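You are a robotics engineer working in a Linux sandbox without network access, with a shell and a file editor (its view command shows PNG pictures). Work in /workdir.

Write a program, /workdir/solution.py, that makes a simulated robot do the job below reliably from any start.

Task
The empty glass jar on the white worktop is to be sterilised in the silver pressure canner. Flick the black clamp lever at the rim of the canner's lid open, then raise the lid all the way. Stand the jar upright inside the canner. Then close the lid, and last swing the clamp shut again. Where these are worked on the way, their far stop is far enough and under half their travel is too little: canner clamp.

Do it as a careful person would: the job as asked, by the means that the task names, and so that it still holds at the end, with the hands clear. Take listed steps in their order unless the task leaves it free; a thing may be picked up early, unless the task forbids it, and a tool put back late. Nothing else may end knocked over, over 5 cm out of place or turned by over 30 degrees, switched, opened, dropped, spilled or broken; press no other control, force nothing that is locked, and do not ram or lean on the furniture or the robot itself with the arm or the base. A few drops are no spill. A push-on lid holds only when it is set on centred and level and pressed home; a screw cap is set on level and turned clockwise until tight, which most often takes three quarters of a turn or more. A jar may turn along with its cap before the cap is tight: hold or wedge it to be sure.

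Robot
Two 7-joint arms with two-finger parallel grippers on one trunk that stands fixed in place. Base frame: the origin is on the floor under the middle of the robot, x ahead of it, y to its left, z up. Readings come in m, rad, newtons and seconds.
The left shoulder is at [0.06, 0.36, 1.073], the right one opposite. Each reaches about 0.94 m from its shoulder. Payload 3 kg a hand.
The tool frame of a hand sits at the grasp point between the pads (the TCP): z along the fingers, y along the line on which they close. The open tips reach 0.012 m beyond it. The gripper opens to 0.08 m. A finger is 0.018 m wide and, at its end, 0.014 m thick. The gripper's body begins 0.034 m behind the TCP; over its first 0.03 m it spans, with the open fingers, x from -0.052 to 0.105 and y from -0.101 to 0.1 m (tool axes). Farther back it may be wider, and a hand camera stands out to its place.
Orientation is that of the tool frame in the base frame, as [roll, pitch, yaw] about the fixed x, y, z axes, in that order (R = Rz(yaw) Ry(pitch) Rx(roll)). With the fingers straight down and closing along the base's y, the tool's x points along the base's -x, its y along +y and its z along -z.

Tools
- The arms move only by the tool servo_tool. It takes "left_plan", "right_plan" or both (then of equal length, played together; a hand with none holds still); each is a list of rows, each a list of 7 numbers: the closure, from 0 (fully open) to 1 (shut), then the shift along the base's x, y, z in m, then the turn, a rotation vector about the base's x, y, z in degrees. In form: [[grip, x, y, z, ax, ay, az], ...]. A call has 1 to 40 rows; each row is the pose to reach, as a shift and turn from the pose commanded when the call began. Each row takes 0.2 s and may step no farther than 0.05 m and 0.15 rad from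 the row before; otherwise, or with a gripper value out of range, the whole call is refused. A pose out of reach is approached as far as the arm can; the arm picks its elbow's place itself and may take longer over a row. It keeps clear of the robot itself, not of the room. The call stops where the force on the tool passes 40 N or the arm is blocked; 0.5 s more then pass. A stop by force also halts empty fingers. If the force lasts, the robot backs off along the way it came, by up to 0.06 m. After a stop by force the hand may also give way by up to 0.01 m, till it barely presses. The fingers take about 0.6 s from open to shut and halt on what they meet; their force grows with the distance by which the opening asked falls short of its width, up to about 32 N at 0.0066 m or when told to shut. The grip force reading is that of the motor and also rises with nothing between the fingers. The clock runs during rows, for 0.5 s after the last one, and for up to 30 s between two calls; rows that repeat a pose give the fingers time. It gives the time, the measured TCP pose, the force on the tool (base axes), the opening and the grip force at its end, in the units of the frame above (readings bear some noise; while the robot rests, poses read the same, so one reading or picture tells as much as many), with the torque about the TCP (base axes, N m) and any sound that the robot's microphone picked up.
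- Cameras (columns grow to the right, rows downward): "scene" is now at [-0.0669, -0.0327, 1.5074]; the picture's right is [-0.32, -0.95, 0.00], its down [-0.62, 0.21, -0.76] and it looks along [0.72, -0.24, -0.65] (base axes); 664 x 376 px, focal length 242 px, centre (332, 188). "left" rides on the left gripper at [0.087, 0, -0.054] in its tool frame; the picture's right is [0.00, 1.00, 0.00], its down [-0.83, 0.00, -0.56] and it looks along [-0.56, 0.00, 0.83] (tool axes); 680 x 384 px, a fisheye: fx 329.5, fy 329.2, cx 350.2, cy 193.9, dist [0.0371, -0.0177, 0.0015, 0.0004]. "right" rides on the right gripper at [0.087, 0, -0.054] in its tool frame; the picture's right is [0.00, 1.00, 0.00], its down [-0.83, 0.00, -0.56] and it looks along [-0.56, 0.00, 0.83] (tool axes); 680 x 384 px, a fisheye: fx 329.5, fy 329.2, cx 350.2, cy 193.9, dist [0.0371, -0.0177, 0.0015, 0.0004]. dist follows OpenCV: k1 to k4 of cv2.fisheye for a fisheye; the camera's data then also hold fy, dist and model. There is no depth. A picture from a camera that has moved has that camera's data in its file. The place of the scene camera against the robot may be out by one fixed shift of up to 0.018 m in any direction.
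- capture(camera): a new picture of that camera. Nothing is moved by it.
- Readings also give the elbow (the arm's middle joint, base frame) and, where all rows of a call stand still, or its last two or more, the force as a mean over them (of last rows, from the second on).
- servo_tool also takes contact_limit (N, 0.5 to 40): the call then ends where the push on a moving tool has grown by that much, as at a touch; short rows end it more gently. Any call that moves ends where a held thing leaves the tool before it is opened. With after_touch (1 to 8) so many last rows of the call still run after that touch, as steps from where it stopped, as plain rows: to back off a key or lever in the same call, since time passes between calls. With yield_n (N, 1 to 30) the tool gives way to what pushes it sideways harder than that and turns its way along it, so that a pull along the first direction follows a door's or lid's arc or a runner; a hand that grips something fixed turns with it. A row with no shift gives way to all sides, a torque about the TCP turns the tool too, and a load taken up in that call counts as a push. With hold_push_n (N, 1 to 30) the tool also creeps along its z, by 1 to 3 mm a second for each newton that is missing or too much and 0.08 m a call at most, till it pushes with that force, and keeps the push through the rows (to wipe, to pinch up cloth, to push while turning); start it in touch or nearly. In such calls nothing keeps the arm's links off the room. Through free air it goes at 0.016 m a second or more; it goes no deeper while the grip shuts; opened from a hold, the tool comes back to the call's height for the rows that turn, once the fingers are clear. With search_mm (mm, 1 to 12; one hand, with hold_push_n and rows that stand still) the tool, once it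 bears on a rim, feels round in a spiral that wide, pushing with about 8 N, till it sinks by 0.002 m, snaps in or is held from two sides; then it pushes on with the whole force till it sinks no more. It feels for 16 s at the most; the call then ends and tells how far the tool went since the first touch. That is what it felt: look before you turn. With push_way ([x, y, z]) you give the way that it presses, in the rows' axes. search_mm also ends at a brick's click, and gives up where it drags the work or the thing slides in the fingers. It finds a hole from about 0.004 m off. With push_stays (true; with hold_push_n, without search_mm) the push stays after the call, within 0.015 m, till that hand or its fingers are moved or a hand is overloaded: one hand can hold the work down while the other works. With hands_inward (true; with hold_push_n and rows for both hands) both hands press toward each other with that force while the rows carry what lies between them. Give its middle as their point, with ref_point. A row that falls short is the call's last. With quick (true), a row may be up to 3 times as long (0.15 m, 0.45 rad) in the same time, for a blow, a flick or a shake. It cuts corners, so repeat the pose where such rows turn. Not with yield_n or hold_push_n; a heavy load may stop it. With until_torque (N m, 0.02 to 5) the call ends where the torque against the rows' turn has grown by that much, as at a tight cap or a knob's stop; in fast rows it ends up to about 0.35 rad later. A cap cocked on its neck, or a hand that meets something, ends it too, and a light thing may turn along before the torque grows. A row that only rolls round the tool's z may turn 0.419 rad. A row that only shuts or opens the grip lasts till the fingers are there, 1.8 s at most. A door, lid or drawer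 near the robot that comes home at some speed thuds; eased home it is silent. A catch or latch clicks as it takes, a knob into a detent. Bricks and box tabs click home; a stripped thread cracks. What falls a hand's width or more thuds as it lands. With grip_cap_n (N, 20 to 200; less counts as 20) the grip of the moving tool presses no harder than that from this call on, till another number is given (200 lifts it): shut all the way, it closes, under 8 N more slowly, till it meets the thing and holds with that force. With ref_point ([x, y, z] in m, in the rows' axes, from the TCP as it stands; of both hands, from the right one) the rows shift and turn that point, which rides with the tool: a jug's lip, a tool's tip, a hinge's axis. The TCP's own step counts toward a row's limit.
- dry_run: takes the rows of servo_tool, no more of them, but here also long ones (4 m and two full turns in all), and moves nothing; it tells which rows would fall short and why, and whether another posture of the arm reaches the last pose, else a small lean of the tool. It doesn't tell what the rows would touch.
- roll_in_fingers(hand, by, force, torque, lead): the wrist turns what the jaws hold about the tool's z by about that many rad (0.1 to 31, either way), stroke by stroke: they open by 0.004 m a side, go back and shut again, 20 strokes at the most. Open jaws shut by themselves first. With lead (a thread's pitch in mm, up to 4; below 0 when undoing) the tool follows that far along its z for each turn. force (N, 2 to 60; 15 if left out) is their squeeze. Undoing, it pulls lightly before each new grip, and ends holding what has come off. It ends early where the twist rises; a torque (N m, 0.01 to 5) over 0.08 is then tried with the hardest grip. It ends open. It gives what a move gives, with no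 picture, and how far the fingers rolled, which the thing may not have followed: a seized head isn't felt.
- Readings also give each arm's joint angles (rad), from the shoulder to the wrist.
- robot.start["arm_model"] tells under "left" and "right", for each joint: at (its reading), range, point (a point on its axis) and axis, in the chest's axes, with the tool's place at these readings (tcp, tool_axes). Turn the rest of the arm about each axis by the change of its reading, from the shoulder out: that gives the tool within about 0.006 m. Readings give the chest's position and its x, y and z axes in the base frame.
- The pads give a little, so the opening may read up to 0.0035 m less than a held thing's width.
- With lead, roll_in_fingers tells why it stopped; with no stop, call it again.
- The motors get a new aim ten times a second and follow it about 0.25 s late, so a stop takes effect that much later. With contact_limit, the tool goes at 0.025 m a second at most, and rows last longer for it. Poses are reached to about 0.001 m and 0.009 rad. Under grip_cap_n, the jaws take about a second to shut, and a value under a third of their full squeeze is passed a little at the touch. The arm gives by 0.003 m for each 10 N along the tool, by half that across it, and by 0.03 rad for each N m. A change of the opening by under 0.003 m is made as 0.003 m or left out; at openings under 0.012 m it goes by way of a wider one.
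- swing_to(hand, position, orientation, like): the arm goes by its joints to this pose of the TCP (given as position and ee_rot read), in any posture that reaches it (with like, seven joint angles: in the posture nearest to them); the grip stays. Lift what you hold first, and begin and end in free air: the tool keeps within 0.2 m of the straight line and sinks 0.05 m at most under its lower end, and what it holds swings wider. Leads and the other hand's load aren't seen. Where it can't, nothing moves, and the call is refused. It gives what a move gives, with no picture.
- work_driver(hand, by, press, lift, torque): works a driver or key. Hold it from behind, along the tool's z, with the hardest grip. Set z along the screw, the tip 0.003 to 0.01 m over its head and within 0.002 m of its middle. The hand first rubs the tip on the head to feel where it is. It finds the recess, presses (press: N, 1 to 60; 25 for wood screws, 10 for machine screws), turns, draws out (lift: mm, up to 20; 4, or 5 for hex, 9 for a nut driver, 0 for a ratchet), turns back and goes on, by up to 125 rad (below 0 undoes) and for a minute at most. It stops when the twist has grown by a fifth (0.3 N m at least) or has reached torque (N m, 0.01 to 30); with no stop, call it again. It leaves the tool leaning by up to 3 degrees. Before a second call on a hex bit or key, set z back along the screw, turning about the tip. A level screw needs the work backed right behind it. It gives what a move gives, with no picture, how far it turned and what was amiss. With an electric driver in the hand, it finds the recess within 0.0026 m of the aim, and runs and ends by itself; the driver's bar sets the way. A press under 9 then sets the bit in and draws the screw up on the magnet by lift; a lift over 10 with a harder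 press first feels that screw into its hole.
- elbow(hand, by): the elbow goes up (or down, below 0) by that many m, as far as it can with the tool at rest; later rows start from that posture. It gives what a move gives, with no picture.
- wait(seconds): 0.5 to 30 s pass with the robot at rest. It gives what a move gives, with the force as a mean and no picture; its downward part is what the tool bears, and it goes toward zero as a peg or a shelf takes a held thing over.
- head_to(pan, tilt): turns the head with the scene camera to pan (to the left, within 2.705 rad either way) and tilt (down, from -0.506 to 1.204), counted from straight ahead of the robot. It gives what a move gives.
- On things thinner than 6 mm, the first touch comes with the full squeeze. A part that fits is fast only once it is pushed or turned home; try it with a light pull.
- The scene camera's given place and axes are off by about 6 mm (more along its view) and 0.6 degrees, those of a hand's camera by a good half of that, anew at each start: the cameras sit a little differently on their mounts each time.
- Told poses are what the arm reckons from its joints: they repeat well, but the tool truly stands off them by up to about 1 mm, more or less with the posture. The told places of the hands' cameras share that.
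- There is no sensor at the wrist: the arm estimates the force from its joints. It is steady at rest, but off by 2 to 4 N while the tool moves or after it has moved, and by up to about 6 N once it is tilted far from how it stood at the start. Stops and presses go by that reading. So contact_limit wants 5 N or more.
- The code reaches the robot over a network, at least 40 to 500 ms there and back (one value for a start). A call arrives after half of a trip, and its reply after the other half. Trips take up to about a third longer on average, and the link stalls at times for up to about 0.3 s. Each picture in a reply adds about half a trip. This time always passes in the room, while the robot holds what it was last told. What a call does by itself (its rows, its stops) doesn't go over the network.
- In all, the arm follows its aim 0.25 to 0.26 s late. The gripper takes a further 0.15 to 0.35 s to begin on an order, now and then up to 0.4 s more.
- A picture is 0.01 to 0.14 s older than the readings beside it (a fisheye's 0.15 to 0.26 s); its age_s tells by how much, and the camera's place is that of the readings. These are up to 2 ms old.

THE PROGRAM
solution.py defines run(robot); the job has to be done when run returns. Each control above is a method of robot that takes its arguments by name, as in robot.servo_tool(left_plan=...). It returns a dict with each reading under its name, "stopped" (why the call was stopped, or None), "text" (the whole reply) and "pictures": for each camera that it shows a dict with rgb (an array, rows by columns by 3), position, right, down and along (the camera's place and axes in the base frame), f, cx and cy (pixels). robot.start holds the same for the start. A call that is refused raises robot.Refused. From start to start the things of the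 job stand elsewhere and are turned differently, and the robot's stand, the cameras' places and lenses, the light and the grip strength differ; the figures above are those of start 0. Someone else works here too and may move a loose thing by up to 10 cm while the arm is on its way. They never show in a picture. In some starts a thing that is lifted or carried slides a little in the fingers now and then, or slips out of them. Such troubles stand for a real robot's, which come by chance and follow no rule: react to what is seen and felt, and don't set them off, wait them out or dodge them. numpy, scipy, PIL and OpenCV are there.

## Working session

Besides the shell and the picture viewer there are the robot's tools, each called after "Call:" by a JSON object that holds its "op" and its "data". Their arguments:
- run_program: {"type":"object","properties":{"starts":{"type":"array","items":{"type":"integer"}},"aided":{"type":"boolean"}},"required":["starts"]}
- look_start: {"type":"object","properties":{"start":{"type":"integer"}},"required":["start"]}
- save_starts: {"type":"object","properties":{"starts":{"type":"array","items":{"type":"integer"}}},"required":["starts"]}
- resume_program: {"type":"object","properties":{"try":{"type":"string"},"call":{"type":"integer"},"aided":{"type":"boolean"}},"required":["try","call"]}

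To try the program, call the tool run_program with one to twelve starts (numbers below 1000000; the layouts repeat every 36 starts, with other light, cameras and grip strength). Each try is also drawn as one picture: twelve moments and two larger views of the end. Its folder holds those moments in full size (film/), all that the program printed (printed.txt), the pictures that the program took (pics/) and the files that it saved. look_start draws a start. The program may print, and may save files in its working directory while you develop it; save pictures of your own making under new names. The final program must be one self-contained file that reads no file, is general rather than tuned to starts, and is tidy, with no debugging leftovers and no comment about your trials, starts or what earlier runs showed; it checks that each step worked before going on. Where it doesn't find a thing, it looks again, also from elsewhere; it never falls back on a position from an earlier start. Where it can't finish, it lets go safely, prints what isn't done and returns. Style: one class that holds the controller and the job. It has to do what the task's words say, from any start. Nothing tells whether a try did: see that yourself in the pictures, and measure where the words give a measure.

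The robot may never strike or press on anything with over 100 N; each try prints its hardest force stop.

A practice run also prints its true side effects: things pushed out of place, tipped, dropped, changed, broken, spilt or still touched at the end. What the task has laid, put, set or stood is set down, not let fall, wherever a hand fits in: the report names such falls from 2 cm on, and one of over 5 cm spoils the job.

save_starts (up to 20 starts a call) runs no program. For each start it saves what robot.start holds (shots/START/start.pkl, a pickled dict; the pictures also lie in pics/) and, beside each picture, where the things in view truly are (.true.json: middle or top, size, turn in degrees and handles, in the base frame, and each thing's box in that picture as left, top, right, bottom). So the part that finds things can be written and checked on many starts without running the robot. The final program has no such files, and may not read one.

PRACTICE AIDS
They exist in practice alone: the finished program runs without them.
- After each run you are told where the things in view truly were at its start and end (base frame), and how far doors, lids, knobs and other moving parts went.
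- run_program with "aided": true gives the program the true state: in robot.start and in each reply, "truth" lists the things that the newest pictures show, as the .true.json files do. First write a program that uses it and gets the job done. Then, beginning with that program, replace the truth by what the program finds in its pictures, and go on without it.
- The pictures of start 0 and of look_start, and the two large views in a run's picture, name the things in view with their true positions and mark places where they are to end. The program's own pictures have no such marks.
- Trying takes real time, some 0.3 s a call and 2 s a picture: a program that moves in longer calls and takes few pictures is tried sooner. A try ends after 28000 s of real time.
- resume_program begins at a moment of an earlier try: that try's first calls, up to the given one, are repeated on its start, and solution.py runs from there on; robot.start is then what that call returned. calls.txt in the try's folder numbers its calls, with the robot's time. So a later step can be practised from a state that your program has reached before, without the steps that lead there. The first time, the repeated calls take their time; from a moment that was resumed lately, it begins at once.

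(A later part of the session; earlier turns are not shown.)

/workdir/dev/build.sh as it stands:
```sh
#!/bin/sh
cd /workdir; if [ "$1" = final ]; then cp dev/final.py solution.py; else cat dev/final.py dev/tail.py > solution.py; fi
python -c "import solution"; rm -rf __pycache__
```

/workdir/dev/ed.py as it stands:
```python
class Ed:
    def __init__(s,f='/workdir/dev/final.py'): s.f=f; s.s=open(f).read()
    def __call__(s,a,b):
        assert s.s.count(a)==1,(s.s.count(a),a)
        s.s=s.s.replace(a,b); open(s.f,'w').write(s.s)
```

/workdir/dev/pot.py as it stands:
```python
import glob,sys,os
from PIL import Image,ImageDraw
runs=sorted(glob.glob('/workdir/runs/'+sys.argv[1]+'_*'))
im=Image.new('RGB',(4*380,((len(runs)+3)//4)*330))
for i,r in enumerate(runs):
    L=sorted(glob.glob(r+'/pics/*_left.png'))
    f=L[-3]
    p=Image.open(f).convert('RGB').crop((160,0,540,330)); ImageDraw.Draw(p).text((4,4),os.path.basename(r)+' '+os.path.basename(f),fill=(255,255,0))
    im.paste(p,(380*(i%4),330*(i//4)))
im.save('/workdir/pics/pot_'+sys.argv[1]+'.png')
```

View /workdir/pics/pot_032.png

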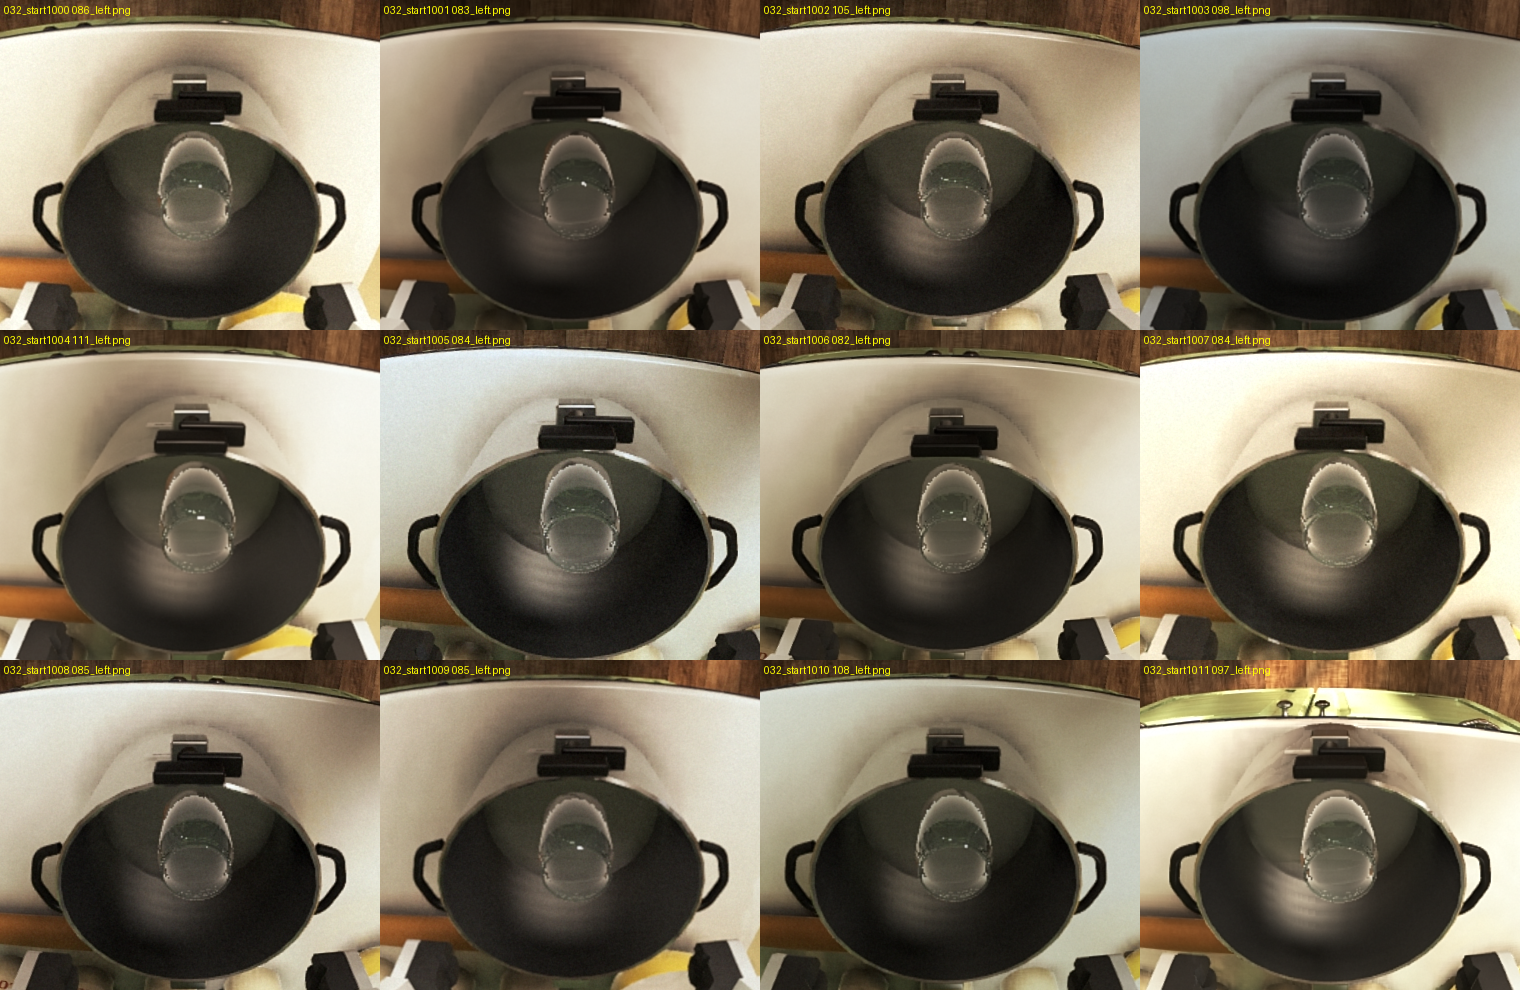

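Call:
{"op": "run_program", "data": {"starts": [1012,1013,1014,1015,1016,1017,1018,1019,1020,1021,1022,1023], "aided": false}}

```text
start 1012: the program ran to its end; ended at 243 s after 99 calls; force stops 0; side effects: none; picture: runs/033_start1012/film.png
truly, at the start (base frame, m): canner clamp middle [0.372, 0.15, 1.094], turned to 0.0 degrees (shut 0.0, open 90.0); canner lid middle [0.499, 0.15, 1.08], turned to -0.0 degrees (shut 0.0, open 100.0); cream jar middle [0.563, -0.179, 0.959], turned -172.0 degrees; canner vent middle [0.494, 0.09, 1.1], turned to -0.0 degrees (shut 0.0, open 50.0); cinnamon tin middle [0.809, 0.23, 1.391], turned -85.0 degrees; ginger tin middle [0.808, 0.156, 1.391], turned -76.0 degrees; cloves tin middle [0.806, 0.082, 1.391], turned -102.0 degrees; baking dresser left door middle [0.739, 0.104, 1.631], turned to 0.0 degrees (shut 0.0, open 105.0); nutmeg tin middle [0.806, 0.012, 1.391], turned -98.0 degrees; pressure canner middle [0.495, 0.15, 0.985], turned -90.0 degrees; baking dresser right door middle [0.739, -0.254, 1.631], turned to 0.0 degrees (shut 0.0, open 105.0)
truly, at the end (base frame, m): canner clamp middle [0.373, 0.147, 1.094], turned to 0.0 degrees (shut 0.0, open 90.0); canner lid middle [0.501, 0.15, 1.08], turned to -0.0 degrees (shut 0.0, open 100.0); kitchen scale tare button middle [0.464, -0.385, 0.919], slid to -0.0 (shut 0.0, open 0.002)
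truly, parts that move: canner clamp turns from 0 (shut) to 90 (open) degrees: 0 at the start, 0 to 90 on the way, 0 at the end; canner lid turns from 0 (shut) to 100 (open) degrees: -0 at the start, -0 to 100 on the way, -0 at the end; canner vent turns from 0 (shut) to 50 (open) degrees: -0 at the start, -0 to -0 on the way, 0 at the end; baking dresser left door turns from 0 (shut) to 105 (open) degrees: 0 at the start, 0 to 0 on the way, 0 at the end; baking dresser right door turns from 0 (shut) to 105 (open) degrees: 0 at the start, 0 to 0 on the way, 0 at the end; kitchen scale tare button slides from 0 (shut) to 2 (open) mm: -0 at the start, -0 to -0 on the way, -0 at the end; baking left drawer slides from 0 (shut) to 345 (open) mm: 0 at the start, 0 to 0 on the way, 0 at the end; baking right drawer slides from 0 (shut) to 345 (open) mm: 0 at the start, 0 to 0 on the way, 0 at the end
Done: the jar stands in the clamped canner

start 1013: the program ran to its end; ended at 248 s after 97 calls; force stops 0; side effects: none; picture: runs/033_start1013/film.png
truly, at the start (base frame, m): canner clamp middle [0.473, 0.055, 1.094], turned to 0.0 degrees (shut 0.0, open 90.0); canner lid middle [0.6, 0.055, 1.08], turned to -0.0 degrees (shut 0.0, open 100.0); cream jar middle [0.547, -0.215, 0.959], turned 24.0 degrees; canner vent middle [0.595, -0.005, 1.1], turned to -0.0 degrees (shut 0.0, open 50.0); baking dresser right door middle [0.789, -0.304, 1.631], turned to 0.0 degrees (shut 0.0, open 105.0); paprika tin middle [0.857, -0.188, 1.391], turned -76.0 degrees; mustard tin middle [0.858, -0.262, 1.391], turned -88.0 degrees; allspice tin middle [0.859, -0.113, 1.391], turned -81.0 degrees; sage tin middle [0.857, -0.339, 1.391], turned -97.0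 degrees
truly, at the end (base frame, m): canner clamp middle [0.472, 0.053, 1.094], turned to 0.0 degrees (shut 0.0, open 90.0); canner lid middle [0.599, 0.054, 1.08], turned to -0.0 degrees (shut 0.0, open 100.0)
truly, parts that move: canner clamp turns from 0 (shut) to 90 (open) degrees: 0 at the start, 0 to 90 on the way, 0 at the end; canner lid turns from 0 (shut) to 100 (open) degrees: -0 at the start, -0 to 100 on the way, -0 at the end; canner vent turns from 0 (shut) to 50 (open) degrees: -0 at the start, -0 to -0 on the way, 0 at the end; baking dresser right door turns from 0 (shut) to 105 (open) degrees: 0 at the start, 0 to 0 on the way, 0 at the end; kitchen scale tare button slides from 0 (shut) to 2 (open) mm: -0 at the start, -0 to -0 on the way, -0 at the end; baking left drawer slides from 0 (shut) to 345 (open) mm: 0 at the start, 0 to 0 on the way, 0 at the end; baking right drawer slides from 0 (shut) to 345 (open) mm: 0 at the start, 0 to 0 on the way, 0 at the end; baking dresser left door turns from 0 (shut) to 105 (open) degrees: 0 at the start, 0 to 0 on the way, 0 at the end
Done: the jar stands in the clamped canner

start 1014: the program ran to its end; ended at 237 s after 97 calls; force stops 0; side effects: none; picture: runs/033_start1014/film.png
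truly, at the start (base frame, m): canner clamp middle [0.523, 0.0, 1.094], turned to 0.0 degrees (shut 0.0, open 90.0); canner lid middle [0.65, 0.0, 1.08], turned to -0.0 degrees (shut 0.0, open 100.0); cream jar middle [0.592, -0.216, 0.959], turned 92.0 degrees; canner vent middle [0.645, -0.06, 1.1], turned to -0.0 degrees (shut 0.0, open 50.0)
truly, at the end (base frame, m): canner clamp middle [0.527, -0.011, 1.094], turned to 0.0 degrees (shut 0.0, open 90.0); canner lid middle [0.653, -0.002, 1.08], turned to -0.0 degrees (shut 0.0, open 100.0)
truly, parts that move: canner clamp turns from 0 (shut) to 90 (open) degrees: 0 at the start, 0 to 90 on the way, 0 at the end; canner lid turns from 0 (shut) to 100 (open) degrees: -0 at the start, -0 to 100 on the way, -0 at the end; canner vent turns from 0 (shut) to 50 (open) degrees: -0 at the start, -0 to 0.1 on the way, 0 at the end; baking right drawer slides from 0 (shut) to 345 (open) mm: 0 at the start, 0 to 0 on the way, 0 at the end; kitchen scale tare button slides from 0 (shut) to 2 (open) mm: -0 at the start, -0 to -0 on the way, -0 at the end; baking left drawer slides from 0 (shut) to 345 (open) mm: 0 at the start, 0 to 0 on the way, 0 at the end
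Done: the jar stands in the clamped canner

start 1015: the program ran to its end; ended at 253 s after 99 calls; force stops 0; side effects: none; picture: runs/033_start1015/film.png
truly, at the start (base frame, m): canner clamp middle [0.473, 0.066, 1.094], turned to 0.0 degrees (shut 0.0, open 90.0); canner lid middle [0.6, 0.066, 1.08], turned to -0.0 degrees (shut 0.0, open 100.0); cream jar middle [0.683, -0.217, 0.959], turned 38.0 degrees; canner vent middle [0.595, 0.006, 1.1], turned to -0.0 degrees (shut 0.0, open 50.0); cinnamon tin middle [0.859, 0.18, 1.391], turned -85.0 degrees
truly, at the end (base frame, m): canner clamp middle [0.472, 0.065, 1.094], turned to 0.0 degrees (shut 0.0, open 90.0); canner lid middle [0.599, 0.066, 1.08], turned to -0.0 degrees (shut 0.0, open 100.0)
truly, parts that move: canner clamp turns from 0 (shut) to 90 (open) degrees: 0 at the start, 0 to 90 on the way, 0 at the end; canner lid turns from 0 (shut) to 100 (open) degrees: -0 at the start, -0 to 100 on the way, -0 at the end; canner vent turns from 0 (shut) to 50 (open) degrees: -0 at the start, -0 to -0 on the way, 0 at the end; kitchen scale tare button slides from 0 (shut) to 2 (open) mm: -0 at the start, -0 to -0 on the way, -0 at the end; baking left drawer slides from 0 (shut) to 345 (open) mm: 0 at the start, 0 to 0 on the way, 0 at the end; baking right drawer slides from 0 (shut) to 345 (open) mm: 0 at the start, 0 to 0 on the way, 0 at the end; baking dresser left door turns from 0 (shut) to 105 (open) degrees: 0 at the start, 0 to 0 on the way, 0 at the end
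Done: the jar stands in the clamped canner

start 1016: the program ran to its end; ended at 236 s after 97 calls; force stops 0; side effects: none; picture: runs/033_start1016/film.png
truly, at the start (base frame, m): canner clamp middle [0.473, -0.026, 1.094], turned to 0.0 degrees (shut 0.0, open 90.0); canner lid middle [0.6, -0.026, 1.08], turned to -0.0 degrees (shut 0.0, open 100.0); cream jar middle [0.58, -0.277, 0.959], turned 49.0 degrees; paprika tin middle [0.857, -0.238, 1.391], turned -76.0 degrees; mustard tin middle [0.858, -0.312, 1.391], turned -88.0 degrees; canner vent middle [0.595, -0.086, 1.1], turned to -0.0 degrees (shut 0.0, open 50.0); baking dresser right door middle [0.789, -0.354, 1.631], turned to 0.0 degrees (shut 0.0, open 105.0); sage tin middle [0.857, -0.389, 1.391], turned -97.0 degrees; allspice tin middle [0.859, -0.163, 1.391], turned -81.0 degrees; thyme tin middle [0.856, -0.464, 1.391], turned -90.0 degrees; nutmeg tin middle [0.856, -0.087, 1.391], turned -98.0 degrees
truly, at the end (base frame, m): canner clamp middle [0.474, -0.023, 1.094], turned to 0.0 degrees (shut 0.0, open 90.0); canner lid middle [0.601, -0.024, 1.08], turned to -0.0 degrees (shut 0.0, open 100.0)
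truly, parts that move: canner clamp turns from 0 (shut) to 90 (open) degrees: 0 at the start, 0 to 90 on the way, 0 at the end; canner lid turns from 0 (shut) to 100 (open) degrees: -0 at the start, -0 to 100 on the way, -0 at the end; canner vent turns from 0 (shut) to 50 (open) degrees: -0 at the start, -0 to -0 on the way, 0 at the end; baking dresser right door turns from 0 (shut) to 105 (open) degrees: 0 at the start, 0 to 0 on the way, 0 at the end; kitchen scale tare button slides from 0 (shut) to 2 (open) mm: -0 at the start, -0 to -0 on the way, -0 at the end; baking right drawer slides from 0 (shut) to 345 (open) mm: 0 at the start, 0 to 0 on the way, 0 at the end; baking left drawer slides from 0 (shut) to 345 (open) mm: 0 at the start, 0 to 0 on the way, 0 at the end
Done: the jar stands in the clamped canner

start 1017: the program ran to its end; ended at 256 s after 119 calls; force stops 0; side effects: none; picture: runs/033_start1017/film.png
truly, at the start (base frame, m): canner clamp middle [0.473, 0.262, 1.094], turned to 0.0 degrees (shut 0.0, open 90.0); canner lid middle [0.6, 0.262, 1.08], turned to -0.0 degrees (shut 0.0, open 100.0); cream jar middle [0.495, -0.128, 0.959], turned -162.0 degrees
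truly, at the end (base frame, m): canner clamp middle [0.474, 0.258, 1.094], turned to 0.0 degrees (shut 0.0, open 90.0); canner lid middle [0.601, 0.261, 1.08], turned to -0.0 degrees (shut 0.0, open 100.0); canner vent middle [0.597, 0.201, 1.1], turned to 0.0 degrees (shut 0.0, open 50.0)
truly, parts that move: canner clamp turns from 0 (shut) to 90 (open) degrees: 0 at the start, 0 to 90 on the way, 0 at the end; canner lid turns from 0 (shut) to 100 (open) degrees: -0 at the start, -0 to 100 on the way, -0 at the end; canner vent turns from 0 (shut) to 50 (open) degrees: -0 at the start, -0 to -0 on the way, 0 at the end; baking left drawer slides from 0 (shut) to 345 (open) mm: 0 at the start, 0 to 0 on the way, 0 at the end; kitchen scale tare button slides from 0 (shut) to 2 (open) mm: -0 at the start, -0 to -0 on the way, -0 at the end; baking dresser left door turns from 0 (shut) to 105 (open) degrees: 0 at the start, 0 to 0 on the way, 0 at the end; baking right drawer slides from 0 (shut) to 345 (open) mm: 0 at the start, 0 to 0 on the way, 0 at the end; sifter crank turns from 0 (shut) to 360 (open) degrees: 0 at the start, 0 to 0 on the way, 0 at the end
Could not stand the jar in the canner yet: stopped in row 6 (left hand): the held thing left the tool; the commanded pose is now the measured one
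Done: the jar stands in the clamped canner

start 1018: the program ran to its end; ended at 266 s after 99 calls; force stops 0; side effects: none; picture: runs/033_start1018/film.png
truly, at the start (base frame, m): canner clamp middle [0.554, 0.1, 1.094], turned to 0.0 degrees (shut 0.0, open 90.0); canner lid middle [0.681, 0.1, 1.08], turned to -0.0 degrees (shut 0.0, open 100.0); cream jar middle [0.594, -0.157, 0.959], turned -75.0 degrees; canner vent middle [0.676, 0.04, 1.1], turned to -0.0 degrees (shut 0.0, open 50.0)
truly, at the end (base frame, m): canner clamp middle [0.554, 0.097, 1.094], turned to -0.0 degrees (shut 0.0, open 90.0); canner lid middle [0.681, 0.099, 1.08], turned to -0.0 degrees (shut 0.0, open 100.0)
truly, parts that move: canner clamp turns from 0 (shut) to 90 (open) degrees: 0 at the start, 0 to 90 on the way, -0 at the end; canner lid turns from 0 (shut) to 100 (open) degrees: -0 at the start, -0 to 100 on the way, -0 at the end; canner vent turns from 0 (shut) to 50 (open) degrees: -0 at the start, -0 to -0 on the way, 0 at the end; baking left drawer slides from 0 (shut) to 345 (open) mm: 0 at the start, 0 to 0 on the way, 0 at the end; kitchen scale tare button slides from 0 (shut) to 2 (open) mm: -0 at the start, -0 to -0 on the way, -0 at the end; baking right drawer slides from 0 (shut) to 345 (open) mm: 0 at the start, 0 to 0 on the way, 0 at the end; baking dresser left door turns from 0 (shut) to 105 (open) degrees: 0 at the start, 0 to 0 on the way, 0 at the end
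Done: the jar stands in the clamped canner

start 1019: the program ran to its end; ended at 248 s after 99 calls; force stops 0; side effects: none; picture: runs/033_start1019/film.png
truly, at the start (base frame, m): canner clamp middle [0.473, 0.299, 1.094], turned to 0.0 degrees (shut 0.0, open 90.0); canner lid middle [0.6, 0.299, 1.08], turned to -0.0 degrees (shut 0.0, open 100.0); cream jar middle [0.562, -0.075, 0.959], turned 158.0 degrees; canner vent middle [0.595, 0.239, 1.1], turned to -0.0 degrees (shut 0.0, open 50.0)
truly, at the end (base frame, m): canner clamp middle [0.475, 0.292, 1.094], turned to -0.0 degrees (shut 0.0, open 90.0); canner lid middle [0.602, 0.296, 1.08], turned to -0.0 degrees (shut 0.0, open 100.0); canner vent middle [0.599, 0.236, 1.1], turned to 0.0 degrees (shut 0.0, open 50.0)
truly, parts that move: canner clamp turns from 0 (shut) to 90 (open) degrees: 0 at the start, 0 to 90 on the way, -0 at the end; canner lid turns from 0 (shut) to 100 (open) degrees: -0 at the start, -0 to 100 on the way, -0 at the end; canner vent turns from 0 (shut) to 50 (open) degrees: -0 at the start, -0 to -0 on the way, 0 at the end; baking left drawer slides from 0 (shut) to 345 (open) mm: 0 at the start, 0 to 0 on the way, 0 at the end; kitchen scale tare button slides from 0 (shut) to 2 (open) mm: -0 at the start, -0 to -0 on the way, -0 at the end; sifter crank turns from 0 (shut) to 360 (open) degrees: 0 at the start, 0 to 0 on the way, 0 at the end; baking dresser left door turns from 0 (shut) to 105 (open) degrees: 0 at the start, 0 to 0 on the way, 0 at the end; baking right drawer slides from 0 (shut) to 345 (open) mm: 0 at the start, 0 to 0 on the way, 0 at the end
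Done: the jar stands in the clamped canner

start 1020: the program ran to its end; ended at 248 s after 98 calls; force stops 0; side effects: none; picture: runs/033_start1020/film.png
truly, at the start (base frame, m): canner clamp middle [0.523, 0.111, 1.094], turned to 0.0 degrees (shut 0.0, open 90.0); canner lid middle [0.65, 0.111, 1.08], turned to -0.0 degrees (shut 0.0, open 100.0); cream jar middle [0.58, -0.113, 0.959], turned -112.0 degrees
truly, at the end (base frame, m): canner clamp middle [0.523, 0.109, 1.094], turned to 0.0 degrees (shut 0.0, open 90.0); canner lid middle [0.65, 0.111, 1.08], turned to -0.0 degrees (shut 0.0, open 100.0)
truly, parts that move: canner clamp turns from 0 (shut) to 90 (open) degrees: 0 at the start, 0 to 90 on the way, 0 at the end; canner lid turns from 0 (shut) to 100 (open) degrees: -0 at the start, -0 to 100 on the way, -0 at the end; canner vent turns from 0 (shut) to 50 (open) degrees: -0 at the start, -0 to 0.1 on the way, 0 at the end; baking left drawer slides from 0 (shut) to 345 (open) mm: 0 at the start, 0 to 0 on the way, 0 at the end; kitchen scale tare button slides from 0 (shut) to 2 (open) mm: -0 at the start, -0 to -0 on the way, -0 at the end; baking dresser left door turns from 0 (shut) to 105 (open) degrees: 0 at the start, 0 to 0 on the way, 0 at the end; baking right drawer slides from 0 (shut) to 345 (open) mm: 0 at the start, 0 to 0 on the way, 0 at the end
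Done: the jar stands in the clamped canner

start 1021: the program ran to its end; ended at 237 s after 98 calls; force stops 0; side effects: none; picture: runs/033_start1021/film.png
truly, at the start (base frame, m): canner clamp middle [0.524, 0.05, 1.094], turned to 0.0 degrees (shut 0.0, open 90.0); canner lid middle [0.651, 0.05, 1.08], turned to -0.0 degrees (shut 0.0, open 100.0); cream jar middle [0.694, -0.203, 0.959], turned 75.0 degrees; canner vent middle [0.646, -0.01, 1.1], turned to -0.0 degrees (shut 0.0, open 50.0); nutmeg tin middle [0.856, -0.087, 1.391], turned -98.0 degrees
truly, at the end (base frame, m): canner clamp middle [0.527, 0.037, 1.094], turned to 0.0 degrees (shut 0.0, open 90.0); canner lid middle [0.654, 0.044, 1.08], turned to -0.0 degrees (shut 0.0, open 100.0)
truly, parts that move: canner clamp turns from 0 (shut) to 90 (open) degrees: 0 at the start, 0 to 90 on the way, 0 at the end; canner lid turns from 0 (shut) to 100 (open) degrees: -0 at the start, -0 to 100 on the way, -0 at the end; canner vent turns from 0 (shut) to 50 (open) degrees: -0 at the start, -0 to 0.1 on the way, 0 at the end; baking left drawer slides from 0 (shut) to 345 (open) mm: 0 at the start, 0 to 0 on the way, 0 at the end; kitchen scale tare button slides from 0 (shut) to 2 (open) mm: -0 at the start, -0 to -0 on the way, -0 at the end; baking dresser left door turns from 0 (shut) to 105 (open) degrees: 0 at the start, 0 to 0 on the way, 0 at the end; baking right drawer slides from 0 (shut) to 345 (open) mm: 0 at the start, 0 to 0 on the way, 0 at the end
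Done: the jar stands in the clamped canner

start 1022: the program ran to its end; ended at 235 s after 101 calls; force stops 0; side effects: none; picture: runs/033_start1022/film.png
truly, at the start (base frame, m): canner clamp middle [0.473, 0.232, 1.094], turned to 0.0 degrees (shut 0.0, open 90.0); canner lid middle [0.6, 0.232, 1.08], turned to -0.0 degrees (shut 0.0, open 100.0); cream jar middle [0.64, -0.051, 0.959], turned -120.0 degrees; canner vent middle [0.595, 0.172, 1.1], turned to -0.0 degrees (shut 0.0, open 50.0)
truly, at the end (base frame, m): canner clamp middle [0.473, 0.23, 1.094], turned to 0.0 degrees (shut 0.0, open 90.0); canner lid middle [0.6, 0.231, 1.08], turned to -0.0 degrees (shut 0.0, open 100.0); canner vent middle [0.595, 0.171, 1.1], turned to 0.0 degrees (shut 0.0, open 50.0)
truly, parts that move: canner clamp turns from 0 (shut) to 90 (open) degrees: 0 at the start, 0 to 90 on the way, 0 at the end; canner lid turns from 0 (shut) to 100 (open) degrees: -0 at the start, -0 to 100 on the way, -0 at the end; canner vent turns from 0 (shut) to 50 (open) degrees: -0 at the start, -0 to -0 on the way, 0 at the end; kitchen scale tare button slides from 0 (shut) to 2 (open) mm: -0 at the start, -0 to -0 on the way, -0 at the end; baking left drawer slides from 0 (shut) to 345 (open) mm: 0 at the start, 0 to 0 on the way, 0 at the end; baking dresser left door turns from 0 (shut) to 105 (open) degrees: 0 at the start, 0 to 0 on the way, 0 at the end; baking right drawer slides from 0 (shut) to 345 (open) mm: 0 at the start, 0 to 0 on the way, 0 at the end
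Done: the jar stands in the clamped canner

start 1023: the program ran to its end; ended at 228 s after 98 calls; force stops 0; side effects: none; picture: runs/033_start1023/film.png
truly, at the start (base frame, m): canner clamp middle [0.423, 0.049, 1.094], turned to 0.0 degrees (shut 0.0, open 90.0); canner lid middle [0.55, 0.049, 1.08], turned to -0.0 degrees (shut 0.0, open 100.0); cream jar middle [0.504, -0.178, 0.959], turned 174.0 degrees; canner vent middle [0.545, -0.011, 1.1], turned to -0.0 degrees (shut 0.0, open 50.0); paprika tin middle [0.807, -0.138, 1.391], turned -76.0 degrees; mustard tin middle [0.808, -0.212, 1.391], turned -88.0 degrees; allspice tin middle [0.809, -0.063, 1.391], turned -81.0 degrees; sage tin middle [0.807, -0.289, 1.391], turned -97.0 degrees; baking dresser right door middle [0.739, -0.254, 1.631], turned to 0.0 degrees (shut 0.0, open 105.0); nutmeg tin middle [0.806, 0.012, 1.391], turned -98.0 degrees; thyme tin middle [0.806, -0.365, 1.391], turned -90.0 degrees; cloves tin middle [0.806, 0.082, 1.391], turned -102.0 degrees; baking dresser left door middle [0.739, 0.104, 1.631], turned to 0.0 degrees (shut 0.0, open 105.0)
truly, at the end (base frame, m): canner clamp middle [0.422, 0.048, 1.094], turned to -0.0 degrees (shut 0.0, open 90.0); canner lid middle [0.549, 0.049, 1.08], turned to -0.0 degrees (shut 0.0, open 100.0); kitchen scale tare button middle [0.464, -0.385, 0.919], slid to -0.0 (shut 0.0, open 0.002)
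truly, parts that move: canner clamp turns from 0 (shut) to 90 (open) degrees: 0 at the start, 0 to 90 on the way, -0 at the end; canner lid turns from 0 (shut) to 100 (open) degrees: -0 at the start, -0 to 100 on the way, -0 at the end; canner vent turns from 0 (shut) to 50 (open) degrees: -0 at the start, -0 to -0 on the way, 0 at the end; baking dresser right door turns from 0 (shut) to 105 (open) degrees: 0 at the start, 0 to 0 on the way, 0 at the end; baking dresser left door turns from 0 (shut) to 105 (open) degrees: 0 at the start, 0 to 0 on the way, 0 at the end; kitchen scale tare button slides from 0 (shut) to 2 (open) mm: -0 at the start, -0 to -0 on the way, -0 at the end; baking right drawer slides from 0 (shut) to 345 (open) mm: 0 at the start, 0 to 0 on the way, 0 at the end; baking left drawer slides from 0 (shut) to 345 (open) mm: 0 at the start, 0 to 0 on the way, 0 at the end
Done: the jar stands in the clamped canner
```

```bash
cd /workdir/dev && python pot.py 033; sed -n '58,80p' ../runs/033_start1017/calls.txt | cut -c1-220; ls ../runs/033_start1017/pics/*.png | xargs -n1 basename | tr '\n' ' '
```

```text
58 127.9 s capture
59 130.4 s servo_tool
60 133.6 s servo_tool
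61 133.6 s capture
62 137.3 s servo_tool
63 141.9 s servo_tool
64 142.8 s servo_tool
65 142.8 s capture
66 144.0 s servo_tool
67 145.8 s servo_tool
68 145.9 s capture
69 147.3 s servo_tool
70 148.5 s servo_tool
71 150.0 s servo_tool
72 151.3 s servo_tool
73 152.5 s servo_tool
74 154.6 s servo_tool
75 158.4 s servo_tool
76 158.5 s capture
77 160.6 s servo_tool
78 161.6 s servo_tool
79 164.5 s servo_tool
80 165.5 s servo_tool
000_left.png 000_right.png 000_scene.png 004_left.png 017_left.png 044_right.png 051_left.png 055_right.png 060_left.png 063_left.png 077_left.png 081_right.png 086_left.png 089_left.png 099_left.png 108_left.png 113_right.png 136_left.png 147_left.png 
```

View /workdir/pics/pot_033.png

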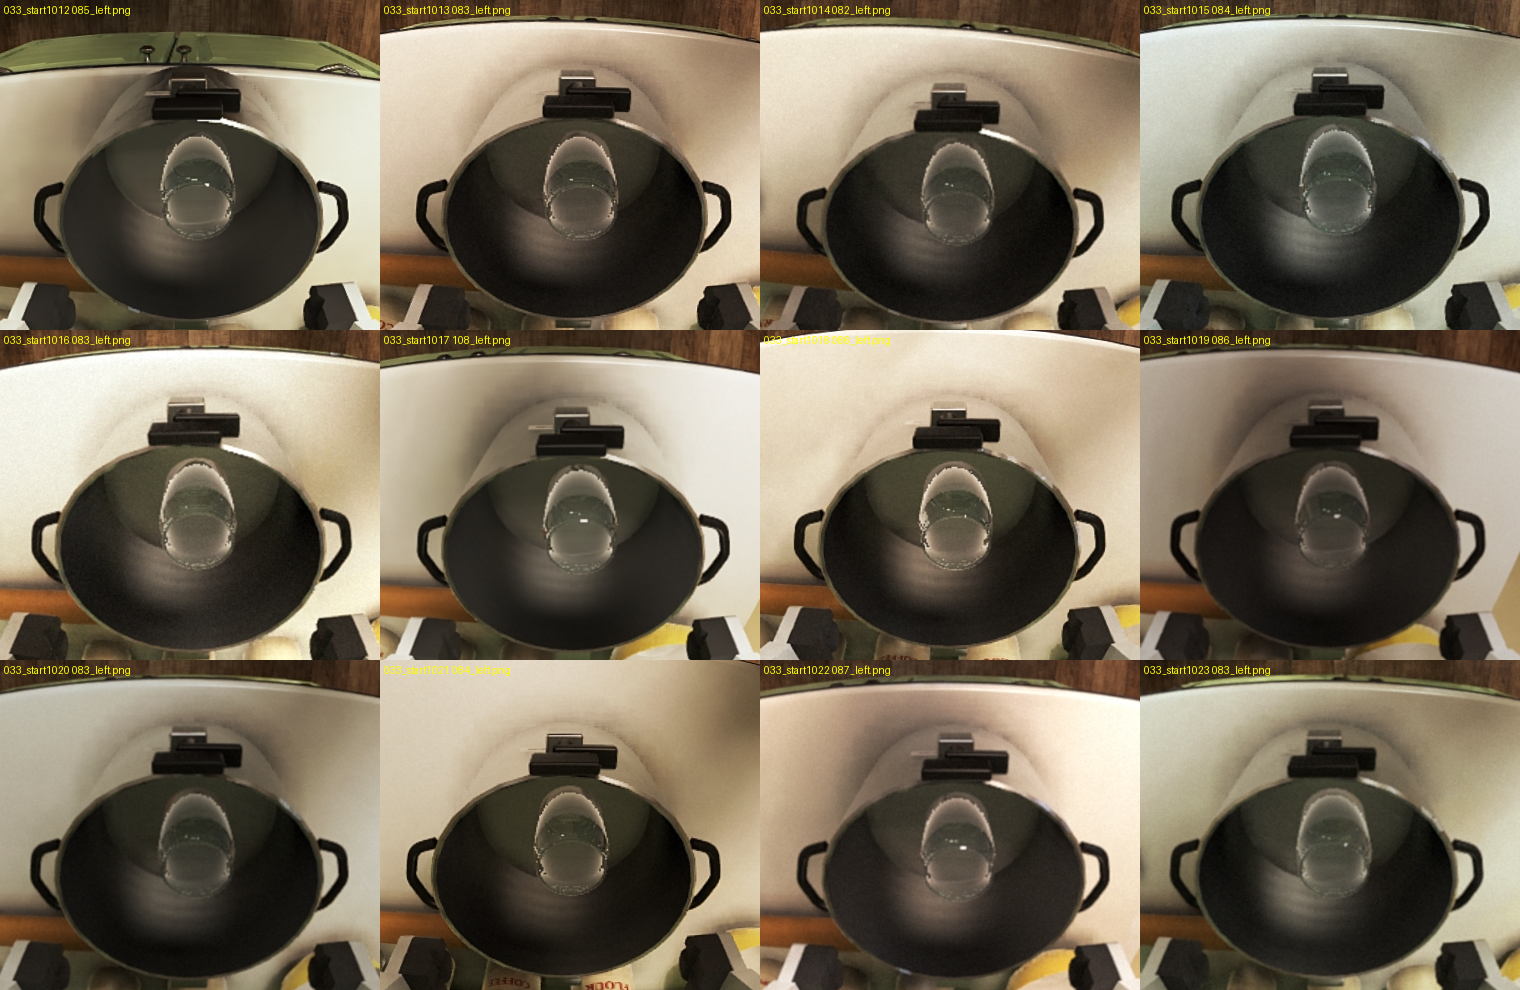

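```bash
cd /workdir/dev && python - <<'E'
from ed import Ed
rep=Ed()
rep('''CANNER_LOOKOUTS = [''','''# Where a hand looks for the canner, in the base frame
CANNER_LOOKOUTS = [''')
rep('''JAR_LOOKOUTS = [''','''# From the canner: where a hand looks for the jar, and where the jar may change hands
JAR_LOOKOUTS = [''')
rep('''ATTEMPTS = 8
''','''# How often each step of the job may be begun
ATTEMPTS = 8
''')
E
sed -n 96,150p final.py; ./build.sh final; grep -n -i -E "truth|open\(|pickle|start [0-9]|trial|debug" ../solution.py; awk 'length>100' ../solution.py; wc -l ../solution.py
```

```text
# The robot
HANDS = ("left", "right")
SHOULDER = {"left": np.array([0.06, 0.36, 1.073]), "right": np.array([0.06, -0.36, 1.073])}
PARK = {"left": np.array([0.33, 0.44, 1.33]), "right": np.array([0.33, -0.42, 1.33])}
PARK_POSTURE = [0.47, -0.86, -0.34, 2.06, -0.26, 1.9, 0.16]
SIDE_POSE = (np.array([0.42, -0.32, 1.28]), down(90, 45))
SIDE_POSTURE = [-1.99, 1.18, 2.31, 2.26, -0.1, 1.39, -1.02]
HAND_LENGTH, WRIST_OFFSET, ARM_LENGTH = 0.207, 0.088, 0.703
WIDE = 0.08
FINGER = np.concatenate([
    line([(0.0086, 0.049, -0.0048), (0.0086, 0.049, 0.0072)], 10),
    line([(0.0086, 0.041, -0.0136), (0.0086, 0.048, -0.0068)], 8),
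    line([(0.0086, 0.0541, 0.0072), (0.0086, 0.0541, -0.0048)], 6),
    line([(0.0086, 0.057, -0.0091), (0.0086, 0.065, -0.021)], 6),
    line([(0.0086, 0.0498, 0.0084), (0.0086, 0.0533, 0.0084)], 4)])
FINGERS = np.concatenate([FINGER, mirrored(FINGER)])

# The canner, from its axis with x toward the hinge; heights count from the floor of the room
HINGE = np.array([0.125, 0, 1.075])
KNOB = np.array([-0.05, 0, 1.105])
LID_EDGE = np.array([-0.05, -0.093, 1.078])
CLAMP = np.array([-0.1305, 0, 1.107])
CLAMP_STOP, LID_STOP, LID_AJAR = 90, 100, 30
LID_THICKNESS, POT_FLOOR = 0.013, 0.006
HANDLE = band(line([(0.041, 0.12, 1.041), (0.028, 0.1405, 1.041), (0, 0.149, 1.041),
                    (-0.028, 0.1405, 1.041), (-0.041, 0.12, 1.041)], 4), 0.0052)
POT_RIM = arc(0.11, 1.07, 72)
OPEN_CANNER = np.concatenate([POT_RIM, HANDLE, mirrored(HANDLE)])
SHUT_CANNER = np.concatenate([arc(0.1173, 1.0795, 72), arc(0.0173, 1.1105, 24) + [KNOB[0], 0, 0],
                              HANDLE, mirrored(HANDLE)])
LID_UNDERSIDE = arc(0.1173, 1.071, 60, 90, 290)
LEVER = np.concatenate([rectangle(-0.007, 0.031, 0.0068, z) for z in (1.084, 1.09)]
                       + [rectangle(-0.0185, 0.0185, 0.0035, z) for z in (1.09, 1.1115)])

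# The jar on the worktop, with x toward the camera: edges of the glass and its bare silhouette
JAR_INNER = np.concatenate([arc(0.0305, 1.018, 16, 125, -125), arc(0.03, 0.902, 6, 55, -55)])
JAR_OUTER = np.concatenate([arc(0.0375, 0.902, 10, -70, 70), arc(0.0348, 1.018, 14, 60, 300)])
JAR_WALL = np.concatenate([line([(0, 0.0345, 0.935), (0, 0.0345, 0.985)], 5),
                           line([(0, 0.03, 0.908), (0, 0.03, 0.928)], 2)])
JAR_ENDS = np.concatenate([arc(0.0325, 1.016, 28), arc(0.035, 0.902, 12, -80, 80)])
JAR_SIDE = line([(0, 0.0365, 0.915), (0, 0.0365, 0.995)], 7)

# Heights of the tool
BODY_Z, NECK_Z, CLEAR_Z, HOVER_Z, CARRY_Z, LOOK_Z = 0.99, 1.014, 1.045, 1.06, 1.21, 1.25
# Above this height the wrist keeps in front of the hinge, clear of the wall cupboard
CUPBOARD_Z, CUPBOARD_X = 1.255, 0.07
# Where a hand looks for the canner, in the base frame
CANNER_LOOKOUTS = [("left", (0.36, 0.25, 1.36)), ("right", (0.36, -0.2, 1.36)),
                   ("left", (0.4, 0.5, 1.36))]
# From the canner: where a hand looks for the jar, and where the jar may change hands
JAR_LOOKOUTS = [("right", (-0.13, -0.3, LOOK_Z)), ("right", (-0.05, -0.48, LOOK_Z)),
                ("left", (-0.13, 0.3, LOOK_Z)), ("right", (-0.03, -0.24, LOOK_Z))]
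JAR_SPOTS = [(-0.06, 0.27), (-0.09, 0.255), (-0.115, 0.24)]
# How often each step of the job may be begun
846 ../solution.py
```

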